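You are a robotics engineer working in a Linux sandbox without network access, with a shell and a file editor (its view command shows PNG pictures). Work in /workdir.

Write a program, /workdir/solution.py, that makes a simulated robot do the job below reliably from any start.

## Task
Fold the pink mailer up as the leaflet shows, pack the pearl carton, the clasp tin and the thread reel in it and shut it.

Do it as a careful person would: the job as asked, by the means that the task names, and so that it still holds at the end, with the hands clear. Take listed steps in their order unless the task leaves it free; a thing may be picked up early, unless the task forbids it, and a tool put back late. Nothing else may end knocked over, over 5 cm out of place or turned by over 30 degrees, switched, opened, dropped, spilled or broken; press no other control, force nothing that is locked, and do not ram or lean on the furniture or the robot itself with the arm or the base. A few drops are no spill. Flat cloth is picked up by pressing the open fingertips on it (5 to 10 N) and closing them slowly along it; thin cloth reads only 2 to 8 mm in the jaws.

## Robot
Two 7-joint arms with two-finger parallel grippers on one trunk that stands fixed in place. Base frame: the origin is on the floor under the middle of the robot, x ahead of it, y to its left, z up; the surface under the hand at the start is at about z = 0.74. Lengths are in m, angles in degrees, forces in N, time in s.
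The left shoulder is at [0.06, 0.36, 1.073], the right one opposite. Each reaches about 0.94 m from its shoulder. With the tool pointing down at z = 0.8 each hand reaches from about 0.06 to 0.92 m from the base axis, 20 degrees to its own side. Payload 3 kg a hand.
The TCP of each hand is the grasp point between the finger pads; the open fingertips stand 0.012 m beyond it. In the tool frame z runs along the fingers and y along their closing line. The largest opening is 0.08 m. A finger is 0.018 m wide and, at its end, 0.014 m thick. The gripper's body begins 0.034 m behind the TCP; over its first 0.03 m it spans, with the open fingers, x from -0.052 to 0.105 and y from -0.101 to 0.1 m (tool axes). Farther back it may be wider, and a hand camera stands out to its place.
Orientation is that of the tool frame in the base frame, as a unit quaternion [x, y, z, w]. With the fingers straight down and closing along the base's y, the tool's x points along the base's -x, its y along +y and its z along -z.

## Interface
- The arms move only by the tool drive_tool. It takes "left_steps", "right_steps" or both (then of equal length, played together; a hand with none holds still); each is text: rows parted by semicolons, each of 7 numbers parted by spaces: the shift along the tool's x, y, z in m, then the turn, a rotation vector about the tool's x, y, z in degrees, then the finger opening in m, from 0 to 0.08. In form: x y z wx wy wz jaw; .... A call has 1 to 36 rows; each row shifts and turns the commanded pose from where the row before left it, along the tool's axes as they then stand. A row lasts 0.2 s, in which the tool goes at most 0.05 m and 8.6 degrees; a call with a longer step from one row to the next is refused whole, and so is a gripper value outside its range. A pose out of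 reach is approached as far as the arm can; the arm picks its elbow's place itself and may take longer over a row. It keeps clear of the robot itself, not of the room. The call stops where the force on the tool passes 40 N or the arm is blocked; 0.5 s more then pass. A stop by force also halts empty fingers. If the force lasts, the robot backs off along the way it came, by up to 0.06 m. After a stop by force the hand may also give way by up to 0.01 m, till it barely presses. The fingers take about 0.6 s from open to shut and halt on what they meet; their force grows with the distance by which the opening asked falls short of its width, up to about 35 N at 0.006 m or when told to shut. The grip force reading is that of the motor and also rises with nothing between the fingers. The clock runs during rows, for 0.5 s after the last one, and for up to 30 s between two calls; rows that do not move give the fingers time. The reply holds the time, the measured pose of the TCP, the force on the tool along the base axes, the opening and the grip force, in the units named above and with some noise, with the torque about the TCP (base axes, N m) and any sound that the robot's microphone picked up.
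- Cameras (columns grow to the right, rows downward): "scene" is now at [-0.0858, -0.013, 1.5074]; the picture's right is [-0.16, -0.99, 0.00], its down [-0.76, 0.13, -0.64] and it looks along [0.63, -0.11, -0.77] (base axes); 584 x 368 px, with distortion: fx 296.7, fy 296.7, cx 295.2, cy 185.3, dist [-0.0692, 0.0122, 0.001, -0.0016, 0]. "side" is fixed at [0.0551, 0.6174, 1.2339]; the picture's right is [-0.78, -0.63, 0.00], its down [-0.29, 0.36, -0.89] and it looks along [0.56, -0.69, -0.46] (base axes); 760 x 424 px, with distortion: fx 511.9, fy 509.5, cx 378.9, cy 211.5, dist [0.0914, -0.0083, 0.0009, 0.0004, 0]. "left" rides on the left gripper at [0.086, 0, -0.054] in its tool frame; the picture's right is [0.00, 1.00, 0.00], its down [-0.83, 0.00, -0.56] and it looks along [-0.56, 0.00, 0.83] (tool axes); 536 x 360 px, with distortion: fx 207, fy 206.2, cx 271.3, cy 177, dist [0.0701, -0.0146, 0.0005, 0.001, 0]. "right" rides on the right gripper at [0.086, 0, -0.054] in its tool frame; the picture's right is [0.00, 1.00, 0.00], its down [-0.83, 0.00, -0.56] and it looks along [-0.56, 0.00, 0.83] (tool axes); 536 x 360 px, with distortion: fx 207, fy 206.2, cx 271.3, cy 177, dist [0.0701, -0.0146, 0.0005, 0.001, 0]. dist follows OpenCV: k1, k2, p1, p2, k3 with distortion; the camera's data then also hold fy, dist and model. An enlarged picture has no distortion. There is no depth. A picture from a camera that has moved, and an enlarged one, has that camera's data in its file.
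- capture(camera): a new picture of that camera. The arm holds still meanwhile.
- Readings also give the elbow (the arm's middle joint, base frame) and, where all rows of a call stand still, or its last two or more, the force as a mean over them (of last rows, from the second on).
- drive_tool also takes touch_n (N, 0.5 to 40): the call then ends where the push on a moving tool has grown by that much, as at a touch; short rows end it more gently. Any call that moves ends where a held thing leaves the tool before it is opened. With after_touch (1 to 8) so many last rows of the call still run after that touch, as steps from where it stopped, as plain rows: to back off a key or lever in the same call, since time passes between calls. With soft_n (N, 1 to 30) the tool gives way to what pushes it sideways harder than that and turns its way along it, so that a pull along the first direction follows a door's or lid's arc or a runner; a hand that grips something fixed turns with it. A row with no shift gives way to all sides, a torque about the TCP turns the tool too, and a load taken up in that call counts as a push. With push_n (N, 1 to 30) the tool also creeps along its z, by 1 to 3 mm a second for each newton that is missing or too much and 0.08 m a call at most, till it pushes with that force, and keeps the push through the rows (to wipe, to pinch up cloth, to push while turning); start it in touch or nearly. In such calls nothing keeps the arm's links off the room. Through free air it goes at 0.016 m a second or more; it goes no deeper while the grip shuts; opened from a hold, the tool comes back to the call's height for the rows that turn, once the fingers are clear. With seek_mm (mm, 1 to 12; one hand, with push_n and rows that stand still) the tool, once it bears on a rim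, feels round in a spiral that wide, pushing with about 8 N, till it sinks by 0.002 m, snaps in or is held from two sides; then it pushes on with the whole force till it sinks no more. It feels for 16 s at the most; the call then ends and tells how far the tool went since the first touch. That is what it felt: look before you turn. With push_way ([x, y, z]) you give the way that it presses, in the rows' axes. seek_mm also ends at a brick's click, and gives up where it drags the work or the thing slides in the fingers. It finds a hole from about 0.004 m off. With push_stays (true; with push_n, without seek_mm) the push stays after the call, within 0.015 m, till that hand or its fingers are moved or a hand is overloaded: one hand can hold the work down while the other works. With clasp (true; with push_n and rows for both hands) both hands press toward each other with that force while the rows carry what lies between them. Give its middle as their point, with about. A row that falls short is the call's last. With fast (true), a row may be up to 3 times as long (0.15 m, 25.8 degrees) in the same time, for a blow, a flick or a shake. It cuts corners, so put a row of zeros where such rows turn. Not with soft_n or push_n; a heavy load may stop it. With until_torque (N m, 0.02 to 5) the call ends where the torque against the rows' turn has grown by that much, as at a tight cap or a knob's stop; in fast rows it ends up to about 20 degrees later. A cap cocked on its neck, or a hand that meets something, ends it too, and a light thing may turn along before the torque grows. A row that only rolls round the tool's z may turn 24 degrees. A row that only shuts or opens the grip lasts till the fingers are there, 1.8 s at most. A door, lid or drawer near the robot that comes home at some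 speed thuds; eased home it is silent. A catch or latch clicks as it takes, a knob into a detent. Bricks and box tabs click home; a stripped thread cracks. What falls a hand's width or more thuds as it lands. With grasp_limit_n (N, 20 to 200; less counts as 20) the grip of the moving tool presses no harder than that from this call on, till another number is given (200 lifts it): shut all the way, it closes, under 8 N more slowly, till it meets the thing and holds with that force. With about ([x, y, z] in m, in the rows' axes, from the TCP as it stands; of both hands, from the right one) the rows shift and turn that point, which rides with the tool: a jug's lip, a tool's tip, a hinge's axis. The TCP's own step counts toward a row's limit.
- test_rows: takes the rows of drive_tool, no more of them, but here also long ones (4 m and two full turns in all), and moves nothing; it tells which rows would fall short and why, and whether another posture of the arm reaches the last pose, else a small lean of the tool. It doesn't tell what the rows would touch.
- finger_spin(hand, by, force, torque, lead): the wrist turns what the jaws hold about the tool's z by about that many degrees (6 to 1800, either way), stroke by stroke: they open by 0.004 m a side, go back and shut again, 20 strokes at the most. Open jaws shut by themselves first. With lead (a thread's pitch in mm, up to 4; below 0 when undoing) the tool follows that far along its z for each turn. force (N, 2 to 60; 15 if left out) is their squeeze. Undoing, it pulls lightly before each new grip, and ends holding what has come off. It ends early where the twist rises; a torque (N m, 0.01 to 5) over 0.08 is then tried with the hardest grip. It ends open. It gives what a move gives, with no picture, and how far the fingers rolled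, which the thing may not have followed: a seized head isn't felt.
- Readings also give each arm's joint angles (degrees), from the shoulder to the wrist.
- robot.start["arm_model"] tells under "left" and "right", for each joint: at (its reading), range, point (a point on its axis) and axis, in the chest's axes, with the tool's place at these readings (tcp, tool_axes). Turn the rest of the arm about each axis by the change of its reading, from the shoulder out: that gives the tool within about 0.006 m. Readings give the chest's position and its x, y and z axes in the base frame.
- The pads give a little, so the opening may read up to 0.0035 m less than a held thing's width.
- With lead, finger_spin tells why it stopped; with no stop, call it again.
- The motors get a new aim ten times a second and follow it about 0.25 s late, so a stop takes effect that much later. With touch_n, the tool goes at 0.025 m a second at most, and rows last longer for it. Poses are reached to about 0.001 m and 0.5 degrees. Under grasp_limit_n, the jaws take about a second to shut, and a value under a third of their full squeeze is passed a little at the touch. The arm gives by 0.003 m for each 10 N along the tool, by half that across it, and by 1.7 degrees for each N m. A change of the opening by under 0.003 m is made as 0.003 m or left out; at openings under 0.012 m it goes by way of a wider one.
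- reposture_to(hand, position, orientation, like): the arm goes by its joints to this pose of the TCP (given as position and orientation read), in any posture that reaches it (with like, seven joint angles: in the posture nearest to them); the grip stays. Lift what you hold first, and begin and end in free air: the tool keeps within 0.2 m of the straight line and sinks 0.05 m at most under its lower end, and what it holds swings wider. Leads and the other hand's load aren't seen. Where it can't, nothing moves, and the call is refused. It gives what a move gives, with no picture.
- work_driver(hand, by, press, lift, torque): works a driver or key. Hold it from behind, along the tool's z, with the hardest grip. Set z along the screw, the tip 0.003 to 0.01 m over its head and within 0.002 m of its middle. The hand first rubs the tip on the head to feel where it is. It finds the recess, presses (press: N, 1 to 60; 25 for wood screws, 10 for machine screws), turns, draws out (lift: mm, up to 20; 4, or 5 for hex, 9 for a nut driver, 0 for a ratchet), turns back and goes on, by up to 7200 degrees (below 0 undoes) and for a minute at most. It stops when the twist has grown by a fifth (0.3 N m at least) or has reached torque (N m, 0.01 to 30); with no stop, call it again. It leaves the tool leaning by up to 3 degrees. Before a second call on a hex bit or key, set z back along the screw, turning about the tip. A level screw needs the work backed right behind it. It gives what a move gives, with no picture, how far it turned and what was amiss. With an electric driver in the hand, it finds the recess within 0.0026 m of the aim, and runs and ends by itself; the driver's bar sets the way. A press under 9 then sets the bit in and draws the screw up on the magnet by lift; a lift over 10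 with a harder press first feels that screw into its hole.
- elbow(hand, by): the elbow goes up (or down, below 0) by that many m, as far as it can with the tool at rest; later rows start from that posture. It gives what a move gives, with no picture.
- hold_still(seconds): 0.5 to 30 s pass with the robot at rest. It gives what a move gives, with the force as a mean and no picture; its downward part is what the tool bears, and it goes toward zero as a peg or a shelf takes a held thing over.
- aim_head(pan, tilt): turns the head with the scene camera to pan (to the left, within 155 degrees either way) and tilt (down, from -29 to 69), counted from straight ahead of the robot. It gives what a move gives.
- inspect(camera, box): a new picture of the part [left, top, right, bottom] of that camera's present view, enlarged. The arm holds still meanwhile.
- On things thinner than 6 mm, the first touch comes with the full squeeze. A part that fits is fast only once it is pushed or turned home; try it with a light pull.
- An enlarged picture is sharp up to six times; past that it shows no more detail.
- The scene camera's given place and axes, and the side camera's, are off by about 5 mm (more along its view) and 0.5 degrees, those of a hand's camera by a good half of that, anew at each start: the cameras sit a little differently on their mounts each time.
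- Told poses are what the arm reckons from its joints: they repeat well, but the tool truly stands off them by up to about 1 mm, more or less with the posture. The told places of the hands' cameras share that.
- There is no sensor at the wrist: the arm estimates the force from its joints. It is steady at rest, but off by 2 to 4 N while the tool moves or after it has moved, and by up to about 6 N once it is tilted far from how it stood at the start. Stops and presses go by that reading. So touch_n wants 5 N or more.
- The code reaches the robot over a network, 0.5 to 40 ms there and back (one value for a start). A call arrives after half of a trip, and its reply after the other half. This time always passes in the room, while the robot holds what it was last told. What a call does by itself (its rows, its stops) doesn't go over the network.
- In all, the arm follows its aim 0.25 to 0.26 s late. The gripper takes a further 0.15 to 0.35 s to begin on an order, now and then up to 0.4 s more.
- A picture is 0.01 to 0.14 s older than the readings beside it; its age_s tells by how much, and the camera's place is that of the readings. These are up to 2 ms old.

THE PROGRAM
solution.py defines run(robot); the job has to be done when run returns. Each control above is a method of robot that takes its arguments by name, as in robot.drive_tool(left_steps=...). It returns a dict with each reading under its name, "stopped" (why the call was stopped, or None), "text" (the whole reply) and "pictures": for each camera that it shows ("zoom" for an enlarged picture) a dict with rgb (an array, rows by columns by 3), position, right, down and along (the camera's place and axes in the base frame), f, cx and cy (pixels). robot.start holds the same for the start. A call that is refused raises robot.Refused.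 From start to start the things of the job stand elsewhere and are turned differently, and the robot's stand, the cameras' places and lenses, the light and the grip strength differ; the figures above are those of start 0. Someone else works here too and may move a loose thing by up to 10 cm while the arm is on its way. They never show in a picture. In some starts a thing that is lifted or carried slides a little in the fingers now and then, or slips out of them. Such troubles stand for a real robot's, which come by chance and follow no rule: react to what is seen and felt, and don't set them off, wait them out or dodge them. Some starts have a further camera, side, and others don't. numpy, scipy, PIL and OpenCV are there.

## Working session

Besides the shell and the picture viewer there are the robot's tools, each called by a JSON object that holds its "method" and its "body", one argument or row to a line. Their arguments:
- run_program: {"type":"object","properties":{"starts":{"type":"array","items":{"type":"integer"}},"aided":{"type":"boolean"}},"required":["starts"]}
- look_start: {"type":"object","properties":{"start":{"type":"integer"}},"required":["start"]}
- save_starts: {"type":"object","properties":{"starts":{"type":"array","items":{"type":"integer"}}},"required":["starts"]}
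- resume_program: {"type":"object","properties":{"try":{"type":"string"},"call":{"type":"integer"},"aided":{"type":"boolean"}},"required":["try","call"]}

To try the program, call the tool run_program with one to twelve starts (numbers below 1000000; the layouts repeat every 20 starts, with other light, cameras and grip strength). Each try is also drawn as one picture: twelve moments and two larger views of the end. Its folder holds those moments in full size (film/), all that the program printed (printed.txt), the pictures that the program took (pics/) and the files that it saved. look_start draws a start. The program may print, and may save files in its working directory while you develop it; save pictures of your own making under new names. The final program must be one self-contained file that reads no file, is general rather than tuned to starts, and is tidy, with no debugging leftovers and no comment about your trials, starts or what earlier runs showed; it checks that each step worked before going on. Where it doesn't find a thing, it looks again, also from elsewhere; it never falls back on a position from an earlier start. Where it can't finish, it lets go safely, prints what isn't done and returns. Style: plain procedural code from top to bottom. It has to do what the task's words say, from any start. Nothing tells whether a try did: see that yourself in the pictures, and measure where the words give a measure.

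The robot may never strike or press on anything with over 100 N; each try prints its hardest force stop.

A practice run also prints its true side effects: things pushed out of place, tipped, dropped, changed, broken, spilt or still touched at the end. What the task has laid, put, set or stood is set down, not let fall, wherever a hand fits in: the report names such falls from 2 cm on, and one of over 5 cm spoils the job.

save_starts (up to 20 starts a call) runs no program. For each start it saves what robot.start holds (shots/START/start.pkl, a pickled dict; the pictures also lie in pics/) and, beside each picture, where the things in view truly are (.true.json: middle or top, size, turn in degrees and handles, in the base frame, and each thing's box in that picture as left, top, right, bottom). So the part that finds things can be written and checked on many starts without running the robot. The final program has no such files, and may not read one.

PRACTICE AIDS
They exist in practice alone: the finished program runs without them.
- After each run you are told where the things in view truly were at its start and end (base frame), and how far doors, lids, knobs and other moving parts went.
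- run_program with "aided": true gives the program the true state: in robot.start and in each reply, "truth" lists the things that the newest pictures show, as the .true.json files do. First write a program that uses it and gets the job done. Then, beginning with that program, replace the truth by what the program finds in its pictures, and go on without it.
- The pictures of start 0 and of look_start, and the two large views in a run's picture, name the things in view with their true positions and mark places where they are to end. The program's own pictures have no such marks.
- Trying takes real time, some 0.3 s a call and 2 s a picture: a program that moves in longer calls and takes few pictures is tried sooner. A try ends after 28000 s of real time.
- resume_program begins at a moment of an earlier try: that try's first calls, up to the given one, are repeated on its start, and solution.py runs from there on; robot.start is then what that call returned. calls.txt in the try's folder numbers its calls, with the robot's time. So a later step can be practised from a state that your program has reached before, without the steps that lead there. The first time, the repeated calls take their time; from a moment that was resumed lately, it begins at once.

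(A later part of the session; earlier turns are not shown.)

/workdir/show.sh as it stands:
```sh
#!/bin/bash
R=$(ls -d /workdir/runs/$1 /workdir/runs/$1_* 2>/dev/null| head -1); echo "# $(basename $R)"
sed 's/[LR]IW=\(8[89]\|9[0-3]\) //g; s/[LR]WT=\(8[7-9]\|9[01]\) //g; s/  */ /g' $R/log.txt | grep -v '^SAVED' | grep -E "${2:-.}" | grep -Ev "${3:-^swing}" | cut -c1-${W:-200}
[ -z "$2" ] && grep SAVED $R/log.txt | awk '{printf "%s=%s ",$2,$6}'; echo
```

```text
truly, at the start (base frame, m): pink mailer middle [0.635, 0.114, 0.741], turned 7.0 degrees; pearl carton middle [0.714, -0.202, 0.759], turned -84.0 degrees; pink mailer inside top [0.634, 0.118, 0.743], turned 7.0 degrees; clasp tin middle [0.634, -0.21, 0.758], turned -88.0 degrees; thread reel middle [0.554, -0.204, 0.758], turned -88.0 degrees; pink mailer back wall middle [0.625, 0.199, 0.741], turned to -0.0 degrees (shut 90.0, open 0.0); pink mailer lid middle [0.615, 0.282, 0.741], turned to -0.0 degrees (shut 90.0, open 0.0); pink mailer left back ear middle [0.517, 0.185, 0.741], turned to 0.0 degrees (shut 90.0, open 0.0); pink mailer left lid wing middle [0.515, 0.271, 0.741], turned to 0.0 degrees (shut 90.0, open 0.0); pink mailer right back ear middle [0.733, 0.211, 0.741], turned to 0.0 degrees (shut 90.0, open 0.0); pink mailer left outer wall middle [0.516, 0.1, 0.741], turned to -0.0 degrees (shut 90.0, open 0.0); pink mailer right lid wing middle [0.714, 0.295, 0.741], turned to 0.0 degrees (shut 90.0, open 0.0); beige project board middle [0.634, -0.205, 0.745], turned -88.0 degrees; pink mailer tuck flap middle [0.605, 0.362, 0.741], turned to -0.0 degrees (shut 90.0, open 0.0); pink mailer left wall top middle [0.481, 0.096, 0.741], turned to 0.0 degrees (shut 90.0, open 0.0); pink mailer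 right outer wall middle [0.754, 0.129, 0.741], turned to -0.0 degrees (shut 90.0, open 0.0)
truly, at the end (base frame, m): pink mailer middle [0.52, 0.193, 0.741], turned -90.0 degrees; pearl carton middle [0.521, 0.228, 0.752], turned 177.0 degrees; pink mailer inside top [0.524, 0.193, 0.743], turned -90.0 degrees; clasp tin middle [0.521, 0.167, 0.751], turned -43.0 degrees; thread reel middle [0.519, 0.219, 0.769], turned -38.0 degrees; beige project board middle [0.635, -0.205, 0.745], turned -88.0 degrees; pink mailer right wall top middle [0.521, 0.108, 0.805], turned to 88.2 degrees (shut 90.0, open 0.0); pink mailer right outer wall middle [0.521, 0.104, 0.773], turned to 89.6 degrees (shut 90.0, open 0.0); pink mailer right front ear middle [0.49, 0.108, 0.772], turned to 89.5 degrees (shut 90.0, open 0.0); pink mailer right inner wall middle [0.521, 0.112, 0.774], turned to 91.1 degrees (shut 90.0, open 0.0); pink mailer right back ear middle [0.55, 0.108, 0.771], turned to 89.5 degrees (shut 90.0, open 0.0); pink mailer right lid wing middle [0.522, 0.118, 0.779], turned to 95.7 degrees (shut 90.0, open 0.0); pink mailer left wall top middle [0.52, 0.278, 0.805], turned to 89.2 degrees (shut 90.0, open 0.0); pink mailer left outer wall middle [0.52, 0.281, 0.773], turned to 89.6 degrees (shut 90.0, open 0.0); pink mailer left front ear middle [0.489, 0.278, 0.772], turned to 89.5 degrees (shut 90.0, open 0.0); pink mailer left inner wall middle [0.52, 0.274, 0.774], turned to 90.1 degrees (shut 90.0, open 0.0)
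truly, parts that move: pink mailer back wall turns from 90 (shut) to 0 (open) degrees: -0 at the start, -0.6 to 136.8 on the way, 91 at the end; pink mailer lid turns from 90 (shut) to 0 (open) degrees: -0 at the start, -6.8 to 91.5 on the way, 91.5 at the end; pink mailer left back ear turns from 90 (shut) to 0 (open) degrees: 0 at the start, -1.2 to 138.3 on the way, 89.5 at the end; pink mailer left lid wing turns from 90 (shut) to 0 (open) degrees: 0 at the start, -0.1 to 166.1 on the way, 98.2 at the end; pink mailer right back ear turns from 90 (shut) to 0 (open) degrees: 0 at the start, -3.1 to 131.6 on the way, 89.5 at the end; pink mailer left outer wall turns from 90 (shut) to 0 (open) degrees: -0 at the start, -0 to 90.4 on the way, 89.6 at the end; pink mailer right lid wing turns from 90 (shut) to 0 (open) degrees: 0 at the start, -18.6 to 163.4 on the way, 95.7 at the end; pink mailer tuck flap turns from 90 (shut) to 0 (open) degrees: -0 at the start, -0 to 115.3 on the way, 88.1 at the end
The mailer is folded up, packed and shut.

start 35: the program ran to its end; ended at 943 s after 387 calls; force stops 0; side effects: none; picture: runs/092_start35/film.png
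truly, at the start (base frame, m): pink mailer middle [0.457, 0.225, 0.741], turned 8.0 degrees; pearl carton middle [0.488, -0.178, 0.759], turned 138.0 degrees; pink mailer inside top [0.456, 0.229, 0.743], turned 8.0 degrees; clasp tin middle [0.542, -0.118, 0.758], turned 134.0 degrees; thread reel middle [0.605, -0.069, 0.758], turned 134.0 degrees; beige project board middle [0.545, -0.122, 0.745], turned 134.0 degrees; pink mailer right back ear middle [0.552, 0.324, 0.741], turned to 0.0 degrees (shut 90.0, open 0.0); pink mailer right outer wall middle [0.575, 0.242, 0.741], turned to -0.0 degrees (shut 90.0, open 0.0); pink mailer right wall top middle [0.61, 0.248, 0.741], turned to 0.0 degrees (shut 90.0, open 0.0); pink mailer right inner wall middle [0.644, 0.253, 0.741], turned to 0.0 degrees (shut 90.0, open 0.0); pink mailer back wall middle [0.444, 0.31, 0.741], turned to -0.0 degrees (shut 90.0, open 0.0); pink mailer right lid wing middle [0.531, 0.407, 0.741], turned to 0.0 degrees (shut 90.0, open 0.0); pink mailer right front ear middle [0.576, 0.158, 0.741], turned to -0.0 degrees (shut 90.0, open 0.0); pink mailer lid middle [0.432, 0.393, 0.741], turned to -0.0 degrees (shut 90.0, open 0.0); pink mailer front wall middle [0.469, 0.141, 0.741], turned to 0.0 degrees (shut 90.0, open 0.0); teal t-shirt middle [0.656, -0.412, 0.776], its own corners (two of the hem, then the upper outer ends) [[0.66, -0.491, 0.745], [0.652, -0.419, 0.745], [0.754, -0.362, 0.745], [0.579, -0.466, 0.745]], the middle of its top edge [0.679, -0.328, 0.749], 20% lying open
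truly, at the end (base frame, m): pink mailer middle [0.497, 0.229, 0.741], turned -91.0 degrees; pearl carton middle [0.5, 0.258, 0.752], turned 177.0 degrees; pink mailer inside top [0.501, 0.229, 0.743], turned -91.0 degrees; clasp tin middle [0.495, 0.204, 0.751], turned 178.0 degrees; thread reel middle [0.495, 0.259, 0.769], turned 177.0 degrees; beige project board middle [0.547, -0.121, 0.745], turned 134.0 degrees; teal t-shirt middle [0.656, -0.412, 0.776], its own corners (two of the hem, then the upper outer ends) [[0.66, -0.491, 0.745], [0.652, -0.419, 0.745], [0.754, -0.362, 0.745], [0.579, -0.466, 0.745]], the middle of its top edge [0.679, -0.328, 0.749], 20% lying open; white basket middle [0.665, -0.415, 0.782], turned 0.0 degrees; pink mailer left wall top middle [0.499, 0.314, 0.805], turned to 89.8 degrees (shut 90.0, open 0.0); pink mailer left outer wall middle [0.499, 0.318, 0.773], turned to 89.6 degrees (shut 90.0, open 0.0); pink mailer left front ear middle [0.469, 0.315, 0.772], turned to 89.5 degrees (shut 90.0, open 0.0); pink mailer left inner wall middle [0.499, 0.31, 0.774], turned to 89.5 degrees (shut 90.0, open 0.0); pink mailer left back ear middle [0.529, 0.313, 0.771], turned to 89.5 degrees (shut 90.0, open 0.0); pink mailer left lid wing middle [0.5, 0.303, 0.779], turned to 97.1 degrees (shut 90.0, open 0.0); pink mailer right wall top middle [0.495, 0.144, 0.805], turned to 87.1 degrees (shut 90.0, open 0.0); pink mailer right outer wall middle [0.495, 0.14, 0.773], turned to 89.6 degrees (shut 90.0, open 0.0)
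truly, parts that move: pink mailer right back ear turns from 90 (shut) to 0 (open) degrees: 0 at the start, -2.9 to 128.7 on the way, 89.5 at the end; pink mailer right outer wall turns from 90 (shut) to 0 (open) degrees: -0 at the start, -0.1 to 90.4 on the way, 89.6 at the end; pink mailer right wall top turns from 90 (shut) to 0 (open) degrees: 0 at the start, -0.1 to 97.9 on the way, 87.1 at the end; pink mailer right inner wall turns from 90 (shut) to 0 (open) degrees: 0 at the start, 0 to 109.5 on the way, 92.3 at the end; pink mailer back wall turns from 90 (shut) to 0 (open) degrees: -0 at the start, -0 to 136.6 on the way, 91 at the end; pink mailer right lid wing turns from 90 (shut) to 0 (open) degrees: 0 at the start, -20 to 163.4 on the way, 97.6 at the end; pink mailer right front ear turns from 90 (shut) to 0 (open) degrees: -0 at the start, -0 to 149.5 on the way, 89.5 at the end; pink mailer lid turns from 90 (shut) to 0 (open) degrees: -0 at the start, -6.3 to 91.5 on the way, 91.5 at the end
The mailer is folded up, packed and shut.
```

```bash
cd /workdir && for s in 21 23 24 25 26 27 28 29 32 35; do echo -n "$s: "; grep -E '^LOOK.* F ' runs/092_start$s/log.txt | awk '{printf "%s(%s) ",$NF,$2}'; echo; done; W=170 ./show.sh 092_start22 | sed -n '/== close the right/,$p' | head -32; W=170 ./show.sh 092_start31 | sed -n '/== fold the first/,$p' | head -24
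```

```text
21: 60(0.87) 60(0.91) 60(0.90) 60(0.91) 86(0.92) 
23: 58(0.84) 61(0.91) 61(0.90) 61(0.91) 61(0.91) 
24: 60(0.82) 61(0.91) 61(0.90) 61(0.89) 61(0.89) 
25: 58(0.78) 58(0.92) 59(0.93) 59(0.92) 59(0.93) 
26: 57(0.88) 60(0.91) 61(0.89) 61(0.91) 90(0.89) 
27: 60(0.81) 60(0.92) 85(0.92) 
28: 56(0.89) 55(0.91) 55(0.91) 55(0.91) 55(0.91) 
29: 57(0.89) 58(0.90) 58(0.90) 58(0.90) 58(0.91) 
32: 91(0.81) 82(0.89) 
35: 58(0.86) 85(0.89) 
== close the right side t=324
brace l[-73.8 -53.0 18.9] F[1 3 6] g4.8 BW=87 FW=83 LBE=78 M(0 6 2 y0 t0) 
brace l[-73.7 -53.5 19.2] F[-0 2 3] g5.3 BW=88 FW=82 LBE=77 M(-1 7 2 y1 t0) 
LOOK glance 0.59 [519.2 200.2 -88.6] err [ 0.8 -0.2 -0.4] B 88 L -0
most BW=87 FW=84 LBE=76 M(-2 6 2 y1 t0) RFE=143 
rest BW=87 FW=85 LBE=75 M(-1 5 2 y1 t0) RFE=85 
most BW=93 FW=91 LBE=76 LFE=2 M(-9 11 1 y8 t0) RBE=103 RFE=107 
rest BW=86 FW=90 LBE=68 M(0 1 2 y0 t0) 
under l[-73.9 -35.4 65.4] F[-3 2 4] g2.9 r[222.8 -19.6 37.3] F[6 2 -1] BW=86 FW=91 LBE=67 LOW=3 M(0 6 26 y0 t26) 
a90 l[-73.2 -53.7 20.1] F[-2 3 8] g2.9 r[88.2 -28.9 132.9] F[1 2 0] FW=91 LBE=69 LOW=2 M(1 1 4 y0 t2) RBE=60 RWT=25 
p110 l[-73.1 -53.5 20.1] F[-2 3 6] g2.9 r[39.5 -0.9 56.4] F[1 1 1] g80.0 FW=90 LBE=69 M(1 1 4 y0 t1) RBE=60 RLW=-9 RWT=25 
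squeeze l[-73.2 -53.3 19.8] F[-2 2 7] g2.9 r[84.1 1.6 25.4] F[-1 2 -1] g10.0 BW=84 FW=90 LBE=69 M(1 1 4 y0 t1) RBE=60 RWT=25 
press r[83.6 3.3 5.2] F[1 3 7] g6.0 BW=84 FW=89 LBE=67 M(0 2 1 y-1 t0) RBE=59 RWT=25 
open r[83.8 3.6 5.3] F[0 4 8] g19.9 BW=84 FW=87 LBE=67 M(0 2 1 y-1 t0) RBE=58 RWT=25 
squeeze l[-73.1 -53.2 19.8] F[-1 1 5] g7.9 r[84.5 1.0 25.2] F[-0 1 -2] g10.0 BW=85 FW=83 LBE=67 M(0 2 2 y-2 t0) RBE=58 RWT=25 
press r[84.3 3.1 5.6] F[3 2 8] g8.1 BW=85 FW=85 LBE=67 M(0 1 1 y-2 t0) RBE=56 RWT=25 
open r[84.1 3.1 5.6] F[2 4 7] g19.9 BW=85 FW=85 LBE=66 M(0 1 1 y-2 t0) RBE=55 RWT=25 
squeeze l[-73.1 -53.2 19.7] F[-1 1 5] g7.9 r[84.3 1.2 25.0] F[0 2 -1] g9.9 BW=86 FW=83 LBE=66 M(-1 1 2 y-2 t0) RBE=55 RFE=89 RLW=-9 RWT=25 
press r[84.2 3.0 5.3] F[6 -0 9] g7.8 BW=85 FW=85 LBE=66 M(-1 1 1 y-3 t0) RBE=53 RWT=25 
open r[84.3 3.2 5.2] F[5 2 7] g19.8 BW=85 FW=84 LBE=66 M(-1 1 1 y-2 t0) RBE=52 RWT=25 
squeeze l[-73.4 -53.0 19.6] F[-1 1 6] g7.9 r[84.6 1.3 25.2] F[1 1 -1] g9.6 BW=86 FW=83 LBE=66 M(-1 1 2 y-3 t0) RBE=52 RLW=-9 RWT=25 
press r[84.2 2.9 5.3] F[2 1 10] g7.2 BW=86 FW=84 LBE=66 M(-1 1 1 y-3 t0) RBE=52 RWT=25 
open r[83.9 3.2 5.0] F[1 3 7] g20.3 BW=85 FW=84 LBE=65 M(-1 1 1 y-3 t0) RBE=50 RWT=25 
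squeeze l[-73.6 -52.3 19.7] F[-1 1 6] g7.8 r[84.5 1.2 24.8] F[1 2 -1] g10.2 BW=86 FW=84 LBE=65 M(-1 1 2 y-3 t0) RBE=50 RLW=-9 RWT=25 
press r[84.4 2.6 4.9] F[6 -2 11] g6.3 BW=85 FW=85 LBE=65 M(-1 1 1 y-3 t0) RBE=51 RWT=25 
open r[84.4 2.6 5.0] F[4 0 9] g20.3 BW=85 FW=85 LBE=65 M(-1 1 1 y-3 t0) RBE=50 RWT=25 
home r[83.4 4.0 4.6] F[8 -3 26] g20.3 BW=85 FW=85 M(-2 1 2 y-3 t0) RBE=51 RLW=-9 RWT=25 
LOOK 0.80 [512.2 201.3 -93.4] err [ 0.8 -1.3 0.4] F 93 B 80 RO 5 RT 16 RI 2
brace l[-73.8 -53.1 19.0] F[-2 3 4] g4.5 BW=89 FW=84 LBE=70 M(-0 5 2 y1 t0) RBE=50 
brace l[-73.8 -53.4 19.9] F[-1 4 3] g2.9 BW=85 FW=90 LBE=71 M(1 -0 2 y0 t0) RBE=50 
LOOK glance 0.57 [512.1 201. -93.8] err [-0.1 -1. 0.8] B 88 L -5
most BW=85 FW=90 LBE=71 M(1 -0 2 y0 t0) RBE=50 RFE=137 RWT=25 
== fold the first ear in t=294
up r[40.3 -54.1 45.5] F[-1 -2 -2] g2.9 BW=76 FW=90 M(-1 0 2 y-0 t0) 
most BW=66 FW=88 LBE=131 M(-1 1 2 y0 t0) 
rest BW=67 FW=88 LBE=77 M(-2 0 2 y0 t0) 
LOOK 0.84 [490.4 199.5 -90.1] err [0.6 2.5 0.1] B 69 L -2 LBE 77
== close the right side t=357
brace l[-74.1 -53.7 18.9] F[1 1 3] g5.7 BW=90 FW=80 LBE=82 M(-4 8 2 y2 t0) 
brace l[-73.7 -53.4 20.0] F[-1 0 4] g2.8 BW=83 FW=90 LBE=73 M(-2 2 2 y0 t0) 
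LOOK glance 0.53 [491.7 199.5 -89.5] err [ 0.3 1.5 -0.5] B 85 L -1
most BW=83 FW=90 LBE=73 M(-2 2 2 y0 t0) RFE=135 
rest BW=83 FW=90 LBE=73 M(-2 1 2 y0 t0) RFE=80 
most BW=87 FW=91 LBE=73 M(-2 1 2 y0 t0) RBE=130 RFE=84 
rest BW=86 FW=91 LBE=72 M(-2 -0 2 y0 t0) RFE=84 
under l[-73.5 -35.1 65.2] F[0 3 1] g2.8 r[221.9 -20.0 37.7] F[1 -1 -2] BW=86 FW=91 LBE=72 LOW=3 M(-2 6 26 y0 t26) 
a90 l[-73.9 -53.2 19.9] F[-1 2 7] g2.8 r[88.3 -28.8 132.9] F[2 -0 -2] FW=90 LBE=72 M(-2 1 2 y0 t0) RBE=89 RIW=6 ROW=86 RWT=7 
p110 l[-73.4 -53.6 20.0] F[2 4 4] g2.8 r[38.9 -0.9 57.7] F[-1 0 2] g79.9 FW=90 LBE=72 M(-2 1 2 y0 t0) RIW=12 RWT=94 
TROUBLE stopped in row 3 (left hand): the force on the tool passed its limit at 40 N (the readings are from after the stop); the commanded pose is now the measured one ['
abort l[-73.0 -53.1 20.0] F[1 1 1] g2.8 r[83.7 1.9 26.6] F[-2 0 -2] g9.1 BW=86 FW=90 LBE=70 M(-1 1 2 y0 t0) RIW=112 RWT=68 
J [141, -25, -143, 154, -37, 8, -58] [43, 41, 5, 105, -6, 34, 52]
LOOK 0.79 [485.5 202.5 -91.9] err [-0.5 0.5 -0.1] F 70 B 81 RO 49 RT 41 RI 75
brace l[-74.1 -53.1 18.7] F[2 3 5] g5.5 BW=90 FW=81 LBE=77 M(-3 7 2 y2 t0) RBE=86 RFE=84 
brace l[-73.6 -53.2 19.5] F[-0 3 3] g4.6 BW=88 FW=83 LBE=77 M(-2 6 2 y2 t0) RBE=84 RFE=84 
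LOOK glance 0.55 [490.4 200.9 -89.5] err [ 1.6 3.1 -0.5] B 94 L -9
most FW=92 LBE=77 LFE=3 M(-21 22 2 y18 t0) RBE=83 RFE=89 RIW=59 ROW=73 RWT=50 
```

```bash
cd /workdir && for r in runs/07[5-9]* runs/08* runs/092*; do [ -f $r/log.txt ] && grep -h '^brace' $r/log.txt | head -2 | sed "s#^brace *#$(basename $r) #; s/RLW=-. //" | cut -c1-110; done | tail -32; for s in 21 26 27 32 35; do grep -hE '^(squeeze|press|open)' runs/092_start$s/log.txt | sed "s/^/$s /; s/  */ /g; s/l\[[^]]*\] F\[[^]]*\] g[0-9.]* r\[2[^]]*\] F\[[^]]*\] g[0-9.]*/L/" | grep -v ' l\[-8' | cut -c1-150; done
```

```text
085_start0 l[-74.2 -49.2 23.5] F[-2 0 8] g2.9 BW=87 FW=92 LBE=74 M(1 2 2 y0 t0) 
085_start0 l[-73.0 -50.4 23.3] F[-4 2 6] g2.9 BW=89 FW=93 LBE=79 M(2 0 2 y0 t0) 
088_start0 l[-74.0 -50.1 23.0] F[-2 -1 8] g2.9 BW=87 FW=93 LBE=74 M(-0 1 2 y0 t0) 
088_start0 l[-72.5 -50.9 23.8] F[-3 2 3] g2.9 BW=88 FW=93 LBE=80 M(1 -1 2 y0 t0) 
088_start10 l[-73.4 -52.3 20.2] F[-1 2 1] g2.9 BW=71 FW=94 M(-2 0 2 y-0 t0) 
088_start10 l[-72.9 -52.6 20.6] F[0 1 1] g2.9 BW=70 FW=94 M(-5 0 2 y-0 t0) 
092_start21 l[-74.0 -53.4 19.2] F[-1 1 3] g4.7 BW=88 FW=82 LBE=77 M(-2 7 2 y2 t0) 
092_start21 l[-73.9 -53.7 19.6] F[-0 -2 5] g2.8 BW=85 FW=90 LBE=73 M(-1 1 2 y0 t0) 
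092_start22 l[-73.8 -53.0 18.9] F[1 3 6] g4.8 BW=87 FW=83 LBE=78 M(0 6 2 y0 t0) 
092_start22 l[-73.7 -53.5 19.2] F[-0 2 3] g5.3 BW=88 FW=82 LBE=77 M(-1 7 2 y1 t0) 
092_start26 l[-74.4 -53.0 19.1] F[-0 0 4] g4.6 BW=86 FW=83 LBE=78 M(-3 7 2 y2 t0) 
092_start26 l[-73.7 -53.2 20.4] F[-1 1 4] g3.0 BW=84 FW=90 LBE=74 M(-1 1 2 y-0 t0) 
092_start27 l[-73.8 -52.5 19.4] F[-1 2 5] g4.5 BW=87 FW=83 LBE=82 M(-2 7 2 y2 t0) 
092_start27 l[-73.3 -53.5 19.3] F[-0 -0 3] g4.5 BW=88 FW=83 LBE=79 M(-2 7 2 y2 t0) 
092_start31 l[-74.1 -53.7 18.9] F[1 1 3] g5.7 BW=90 FW=80 LBE=82 M(-4 8 2 y2 t0) 
092_start31 l[-73.7 -53.4 20.0] F[-1 0 4] g2.8 BW=83 FW=90 LBE=73 M(-2 2 2 y0 t0) 
092_start32 l[-74.3 -53.6 19.4] F[0 -0 6] g2.7 BW=85 FW=90 LBE=74 M(-1 -1 2 y1 t0) 
092_start32 l[-73.7 -53.6 19.0] F[0 0 4] g5.3 BW=87 FW=83 LBE=74 M(-2 3 2 y1 t0) 
092_start35 l[-73.7 -52.2 19.0] F[-1 2 6] g4.9 BW=87 FW=82 LBE=83 M(-3 8 2 y2 t1) 
092_start35 l[-73.3 -53.4 19.6] F[-0 1 4] g4.6 BW=88 FW=83 LBE=78 M(-4 6 2 y2 t0) 
21 squeeze l[-73.6 -52.3 19.7] F[1 -1 5] g2.8 r[84.0 1.8 25.9] F[-3 0 -2] g9.6 BW=85 FW=90 LBE=69 M(0 2 2 y0 t0) RIW=105 RWT=75 
21 press r[83.8 2.6 20.9] F[7 -5 21] g9.3 BW=88 FW=91 LBE=69 M(0 2 1 y0 t0) RIW=99 RWT=81 
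21 open r[82.8 2.5 19.8] F[5 -4 19] g20.5 BW=88 FW=91 LBE=68 M(0 2 1 y0 t0) RIW=90 RWT=90 
21 squeeze L BW=88 FW=87 LIW=108 LWT=72 M(1 1 2 y0 t0) RIW=90 RWT=89 
26 squeeze l[-73.2 -52.4 19.7] F[1 -1 5] g3.0 r[83.9 1.1 26.3] F[-1 1 4] g11.9 BW=85 FW=90 LBE=69 M(-1 1 2 y-0 t0) RIW=107 RWT=69 
26 squeeze l[-73.3 -52.3 19.7] F[-0 -1 6] g3.0 r[84.4 2.2 24.4] F[-0 1 1] g9.5 BW=84 FW=90 LBE=69 M(-1 1 2 y-0 t0) RIW=102 RWT=78 
26 press r[84.4 2.5 20.9] F[6 -6 21] g9.5 BW=87 FW=90 LBE=68 M(-1 4 1 y-0 t0) RIW=99 RWT=81 
26 open r[83.2 2.5 19.8] F[4 -3 19] g20.5 BW=87 FW=90 LBE=68 M(-1 4 1 y-0 t0) RIW=91 RWT=89 
26 squeeze L BW=89 FW=89 LIW=99 LWT=81 M(1 -1 2 y-0 t0) RIW=90 RWT=89 
27 squeeze l[-73.6 -53.0 20.0] F[2 -3 9] g2.8 r[84.3 2.0 25.9] F[-2 -1 1] g9.5 BW=86 FW=91 LBE=72 M(-1 1 2 y-0 t0) RIW=107 RWT=73 
27 press r[83.6 2.8 21.0] F[5 -3 20] g9.5 BW=88 FW=91 LBE=71 M(-1 2 1 y-0 t0) RIW=99 RWT=82 
27 open r[82.5 3.0 19.7] F[2 -3 16] g20.4 BW=88 FW=91 LBE=71 M(-1 2 1 y-0 t0) RIW=90 RWT=90 
27 squeeze L BW=89 FW=89 LIW=100 LWT=81 M(1 1 1 y-0 t0) RIW=90 RWT=89 
32 squeeze l[-73.6 -52.6 19.6] F[2 -3 9] g2.7 r[83.7 2.5 25.0] F[-4 -0 -0] g10.5 BW=84 FW=90 LBE=70 M(-1 -1 2 y-0 t0) RIW=109 RWT=69 
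32 press r[83.8 2.6 22.7] F[3 -9 22] g9.2 BW=84 FW=86 LBE=70 M(-1 0 1 y-0 t0) RIW=108 RWT=72 
32 open r[82.1 2.9 20.6] F[-0 -4 16] g20.2 BW=85 FW=86 LBE=69 M(-1 1 1 y-0 t0) RIW=90 RWT=90 heard: click, click
32 squeeze L BW=88 FW=88 LIW=109 LWT=69 M(1 0 1 y-0 t0) RIW=90 RWT=89 
35 squeeze l[-72.8 -52.8 19.7] F[0 -1 2] g2.9 r[83.6 1.4 26.2] F[-4 2 1] g10.1 BW=84 FW=90 LBE=69 M(-1 1 2 y-0 t0) RIW=110 RWT=69 
35 press r[83.3 2.0 21.0] F[4 -5 21] g9.6 BW=87 FW=87 LBE=65 M(-2 2 1 y-0 t0) RIW=100 RWT=81 
35 open r[82.0 2.3 19.9] F[2 -3 17] g20.6 BW=87 FW=88 LBE=65 M(-2 2 1 y-0 t0) RIW=92 RWT=89 
35 squeeze L BW=88 FW=88 LIW=109 LWT=69 M(-0 1 1 y-1 t0) RIW=91 RWT=88 
```

```bash
cd /workdir && wc -l src/*.py && cat src/main.py && cat src/fold.py
```

```text
   36 src/card.py
  112 src/dev.py
   48 src/ears.py
  131 src/fold.py
   92 src/lid.py
  165 src/main.py
  289 src/motion.py
  122 src/pack.py
   70 src/place.py
  117 src/side.py
  285 src/sight.py
 1467 total

def survey():
    turn_head()
    S.box, S.edge = search_blank(S.scene), find_edge(S.scene)
    S.places = {name: search_good(name) for name in GOODS}
    S.board = board_under(S.places.values())


def has_things():
    find_mailer()
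    return len(S.places) == len(GOODS)


def lift_front():
    lay_out()
    save('placed')
    raise_front_wall()


def front_is_lifted():
    return find_mailer({'front': 52}, ['front'])['front'] > 35


def front_stands():
    return find_mailer({'front': 76}, ['front'])['front'] > 69


def stand_back_wall():
    grip = take_front('right', 76, 0.036, 25)
    slide_by_front(grip, (np.clip(0.4, S.edge + 0.03, S.edge + 0.075), max(0.21, clear_of_board(0, S.edge + 0.16, 0.3)), -90))
    if S.angles.get('back', 0) < 12:
        start_back_crease(grip)
    else:
        leave_front(grip)
    hold_down()
    raise_lid()


def back_stands():
    return find_mailer({'front': 74, 'back': 76}, ['back', 'lid'])['back'] > 68


def fold_first_ear():
    grip = take_front('right', 74, 0.044, 25)
    x = max(0.49, S.edge + 0.13)
    slide_by_front(grip, (x, max(0.2, clear_of_board(x - 0.07, x + 0.07, 0.27)), -90))
    fold_ear('left', 'back', S.angles['back'])
    leave_front(grip)
    go({'right': shifted('right', (0.15, 0, 0.05))})


def ear_is_in():
    return find_mailer({'back': 67, 'left back ear': 75}, ['back', 'lid', 'left back ear'])['left back ear'] > 60


def close_side(hand):
    """Fold in the ears at this hand's side, roll the side wall over them and click its tabs home."""
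    is_first = not S.latched
    if is_first:
        brace(other(hand))
        box, angles, share = fit([mailer_view()], S.box, {**S.angles, 'front': 90, 'back': 85}, ['back', 'lid'])
        compare('glance', box, share, angles, ['back', 'lid'])
        if angles['back'] < 77:
            raise Trouble('the back wall is not drawn upright')
    else:
        hold_front(other(hand), 87)
    fold_ear(hand, 'front', 93 if is_first else 88)
    fold_ear(hand, 'back', 91 if is_first else 86)
    raise_side_wall(hand)
    roll_over(hand)
    latch_side_wall(hand, is_first)


def side_is_closed(side):
    parts = [side + ' ' + part for part in ('outer', 'top', 'inner', 'front ear', 'back ear')]
    if side in S.latched:
        return find_mailer({'front': 89, 'back': 89, **dict.fromkeys(parts, 90)}, [parts[0], 'lid'])[parts[0]] > 70
    find_mailer(dict(zip(parts, (55, 45, 60, 80, 80))), ['front', 'back', *parts[:3]])
    return False


def crease_right_flaps():
    hold_front('left', 88.5)
    if S.angles.get('tuck', 0) < 25:
        start_tuck('right')
    crease_wing('right', 163)
    let_go('left')


def right_flaps_are_in():
    angles = find_mailer({'right outer': 90, 'left outer': 90, 'tuck': 41, 'right wing': 97}, ['lid', 'tuck', 'right wing'])
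    return angles['tuck'] > 25 and angles['right wing'] > 80


def crease_left_wing():
    hold_side('right')
    crease_wing('left', 163)
    let_go('right')


def left_wing_is_in():
    return find_mailer({'right wing': 97, 'left wing': 97}, ['lid', 'left wing'])['left wing'] > 85


def shut():
    if S.angles['lid'] < 20:
        tuck_in('left', 0, 41)
    elif S.angles['lid'] < 68:
        tuck_in('left', 45, 70)
    press_lid('left')


def is_shut():
    """Seen from low down at its side, a lid that is not home stands over the walls."""
    find_mailer({'lid': 90, 'tuck': 88})
    beside = at((0.3, 0, 0.08), 0, 25, jaw=0.08)
    swing('right', moved(beside, 'right', 0, 0, 0.08), 0)
    go({'right': beside}, rest=3)
    view = hand_view()
    go({'right': shifted('right', (0, 0, 0.1))})
    guesses = [{**S.angles, 'lid': lid, 'tuck': tuck} for lid, tuck in ((90, 88), (55, 70), (0, 41))]
    box, S.angles, share = locate(view, S.box, guesses, ['lid'])
    compare('side', box, share, S.angles, ['lid'])
    park()
    return S.angles['lid'] > 85


STEPS = [('find the things', survey, has_things, ()),
         ('lift the front wall', lift_front, front_is_lifted, ()),
         ('stand the front wall up', set_front_crease, front_stands, ()),
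         ('stand the back wall up', stand_back_wall, back_stands, ()),
         ('fold the first ear in', fold_first_ear, ear_is_in, ()),
         *[('close the %s side' % side, close_side, side_is_closed, (side,)) for side in ('right', 'left')],
         *[('pack the ' + name, pack, is_packed, (name,)) for name in GOODS],
         ('fold the flap and the right wing', crease_right_flaps, right_flaps_are_in, ()),
         ('fold the left wing', crease_left_wing, left_wing_is_in, ()),
         ('shut the lid', shut, is_shut, ())]


def insist(words, step, has_worked, args):
    """Do a step, and again if need be, till a look shows that it has worked."""
    for tries in range(4):
        S.tries = tries
        try:
            step(*args)
        except (Trouble, S.robot.Refused) as why:
            print('Trying to %s: %s' % (words, why))
            trouble(why)
            withdraw()
        if has_worked(*args):
            return
    raise Trouble('four tries to %s have failed' % words)


def run(robot):
    begin(robot)
    for k, step in enumerate(STEPS):
        try:
            insist(*step)
        except (Trouble, robot.Refused) as why:
            trouble(why)
            withdraw()
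            print('Stopped: %s. Not done: %s.' % (why, '; '.join(words for words, *_ in STEPS[k:])))
            return
    print('The mailer is folded up, packed and shut.')

WALL = 0.063


def press(hand, x, y, az, tx=0, ty=0, jaw=0.0, on=(0, 0), over=0.004):
    """Come down on the flat card and press it to the table."""
    travel({hand: at((x, y, 0.03), az, tx, ty, jaw, on)})
    go({hand: at((x, y, 0.007), az, tx, ty, jaw, on)}, v=0.008)
    go({hand: at((x, y, CARD - over), az, tx, ty, jaw, on)}, v=0.003)


def unpress(*hands, by=0.03):
    go({h: [shifted(h, (0, 0, 0.008)), shifted(h, (0, 0, by))] for h in hands}, v=0.012)


def outer_face(r, angle):
    """How far out from its crease and how high a point of a raised panel's outer face stands."""
    return r * cd(angle) + CARD / 2 * sd(angle), r * sd(angle) + CARD / 2 * (1 - cd(angle))


def raise_front_wall():
    """The wall hangs over the table's edge: a slanted finger takes it from below and bends it well past upright."""
    finger = lambda out, z, lean, up=0: at((0.04, -0.054 - out, z), -90, lean, -15, on=(-HALF, -0.012, TIP - up))
    lean = lambda a: np.interp(a, (30, 90), (18, 23))
    arc = lambda a: finger(*outer_face(0.05, a), lean(a)) if a > 75 else finger(*outer_face(WALL - 0.002, a), lean(a), 0.013)
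    holder = dict(az=90, tx=26, jaw=0.04, on=(HALF, 0))
    swing('right', finger(WALL + 0.02, 0.1, 18), -10)
    swing('left', at((0.02, 0.02, 0.12), **holder), 35)
    press('left', 0.02, -0.01, **holder)
    go({'right': [finger(WALL + 0.02, 0, 18, 0.013), finger(WALL + 0.004, 0, 18, 0.013)]}, v=0.015)
    go({'right': [arc(a) for a in range(0, 111, 10)]}, v=0.004, rest=10)
    status('a110')
    go({'right': [arc(a) for a in range(100, 69, -10)] + [finger(0.045, 0.045, 18), finger(0.05, 0.1, 18)]}, v=0.012)
    unpress('left', by=0.1)


def on_front(grip, angle=90, jaw=0.0, by=(0, 0, 0), r=None):
    """The fingers astride the front wall, which stands at this angle."""
    s = SIDE[grip.hand]
    q = turned(at((grip.x * s, -0.054, CARD / 2 + (r or grip.r)), 90 - 90 * s, grip.lean, 0, jaw), (0, -0.054, CARD / 2), (90 - angle, 0, 0))
    q.p += spin(S.box[2]).apply(by)
    return q


def take_front(hand, angle, r, lean=0):
    """Pinch the front wall, which leans out at this angle, and set it upright."""
    grip = SimpleNamespace(hand=hand, x=0.04, r=r, lean=lean)
    slant = max(angle, 72)
    low = r * sd(angle) / sd(slant)
    ahead = (0, low * cd(slant) - r * cd(angle), 0)
    reach(hand, on_front(grip, slant, 0.06, ahead, 0.12))
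    go({hand: on_front(grip, slant, 0.06, ahead, 0.09)}, v=0.01)
    go({hand: on_front(grip, slant, 0.06, ahead, low)}, v=0.015)
    go({hand: [on_front(grip, slant, 0.02, ahead, low), on_front(grip, slant, 0.012)]}, v=0.003)
    go({hand: on_front(grip, slant)}, rest=4)
    go({hand: on_front(grip)}, w=4, rest=2)
    status('up', hand[0])
    check_pinch(hand)
    grip.r += 1.3 * (felt(hand)[2] - S.aim[hand].p[2]) - 0.002
    return grip


def leave_front(grip, angle=80):
    go({grip.hand: on_front(grip, angle)}, w=4)
    go({grip.hand: on_front(grip, angle, 0.05)}, rest=3)
    go({grip.hand: on_front(grip, angle, 0.05, r=0.09)})


def set_front_crease():
    """Card springs back, so the wall is held well past upright for a while."""
    rounds = (52, 0.028, 116, 10), (66, 0.046, 129, 70)
    for angle, r, most, rest in rounds[int(S.angles['front'] > 64):]:
        grip = take_front('right', angle, r)
        go({'right': on_front(grip, most)}, w=3, rest=rest)
        status('most', 'r')
        leave_front(grip)
        status('rest', 'r')


def slide_by_front(grip, box):
    """Take the mailer along by its front wall."""
    start = S.box.copy()
    way = []
    for f in np.linspace(0, 1, 6)[1:]:
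        S.box = start + f * (np.array(box) - start)
        way.append(on_front(grip, 88, by=(0, 0, 0.002)))
    go({grip.hand: way + [on_front(grip, 88)]}, v=0.015)


def start_back_crease(grip):
    """With the back wall held flat, the base is tilted up; laid down again, it leaves the lid standing off the table."""
    def tilted(b, jaw=0):
        return on_front(grip, 88 + 0.15 * b, jaw, (0, 0.108 * (1 - cd(b)), 0.108 * sd(b)))
    swing('left', at((-0.05, 0.1, 0.12), 90, 24, on=(HALF, 0)), 35)
    press('left', -0.05, 0.085, 90, 24, 0, 0.04, (HALF, 0))
    go({'right': [tilted(b) for b in range(0, 49, 8)]}, v=0.006, rest=15)
    status('tilt')
    go({'right': [tilted(b) for b in (40, 32, 24, 18)]}, v=0.008)
    go({'right': tilted(18, 0.04)}, rest=3)
    go({'right': shifted('right', (0, 0, 0.08))})
    unpress('left', by=0.14)
    status('free')


def hold_down():
    """The right hand presses its side wall flat on the table, so that the mailer can neither slide nor tip."""
    swing('right', at((0.17, 0.0, 0.14), 0, 28, on=(HALF, 0)))
    go({'right': at((0.151, -0.003, 0.05), 0, 28, on=(HALF, 0))})
    go({'right': at((0.151, -0.003, 0.0), 0, 28, on=(HALF, 0))}, v=0.004)
    bear('right', 17)
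    status('down')


def raise_lid():
    """A slanted finger takes the lid by its far edge and bends the back wall well past upright."""
    def finger(r, angle, up=0):
        out, z = outer_face(r, angle)
        return at((0.02, 0.054 + out, z), 90, np.interp(angle, (20, 70), (22, 32)), on=(-HALF, 0, TIP - up))
    swing('left', moved(finger(0.28, 35, 0.02), 'left', 0.05, 0, 0))
    go({'left': finger(0.28, 35, 0.02)})
    go({'left': [finger(0.245, 7, 0.02), finger(0.222, 8, 0.02)]}, v=0.015)
    go({'left': [finger(0.222, a, 0.02) for a in range(12, 62, 7)] + [finger(0.2, a) for a in (70, 80, 90, 100)]}, v=0.012)
    status('a100')
    for r, a in ((0.17, 106), (0.13, 110), (0.09, 114), (0.09, 125), (0.09, 133), (0.09, 139)):
        go({'left': finger(r, a)}, v=0.01)
    go({'left': finger(0.09, 139)}, rest=70)
    status('a139')
    go({'left': [finger(0.09, a) for a in (125, 112)] + [finger(0.2, 108)] + [finger(0.2, a) for a in (98, 88, 78, 68)] + [finger(0.28, 66)]}, v=0.012)
    status('back')
    unpress('right', by=0.1)
    go({'left': shifted('left', (-0.24, 0, 0)), 'right': shifted('right', (0.12, 0, 0.04))})
```

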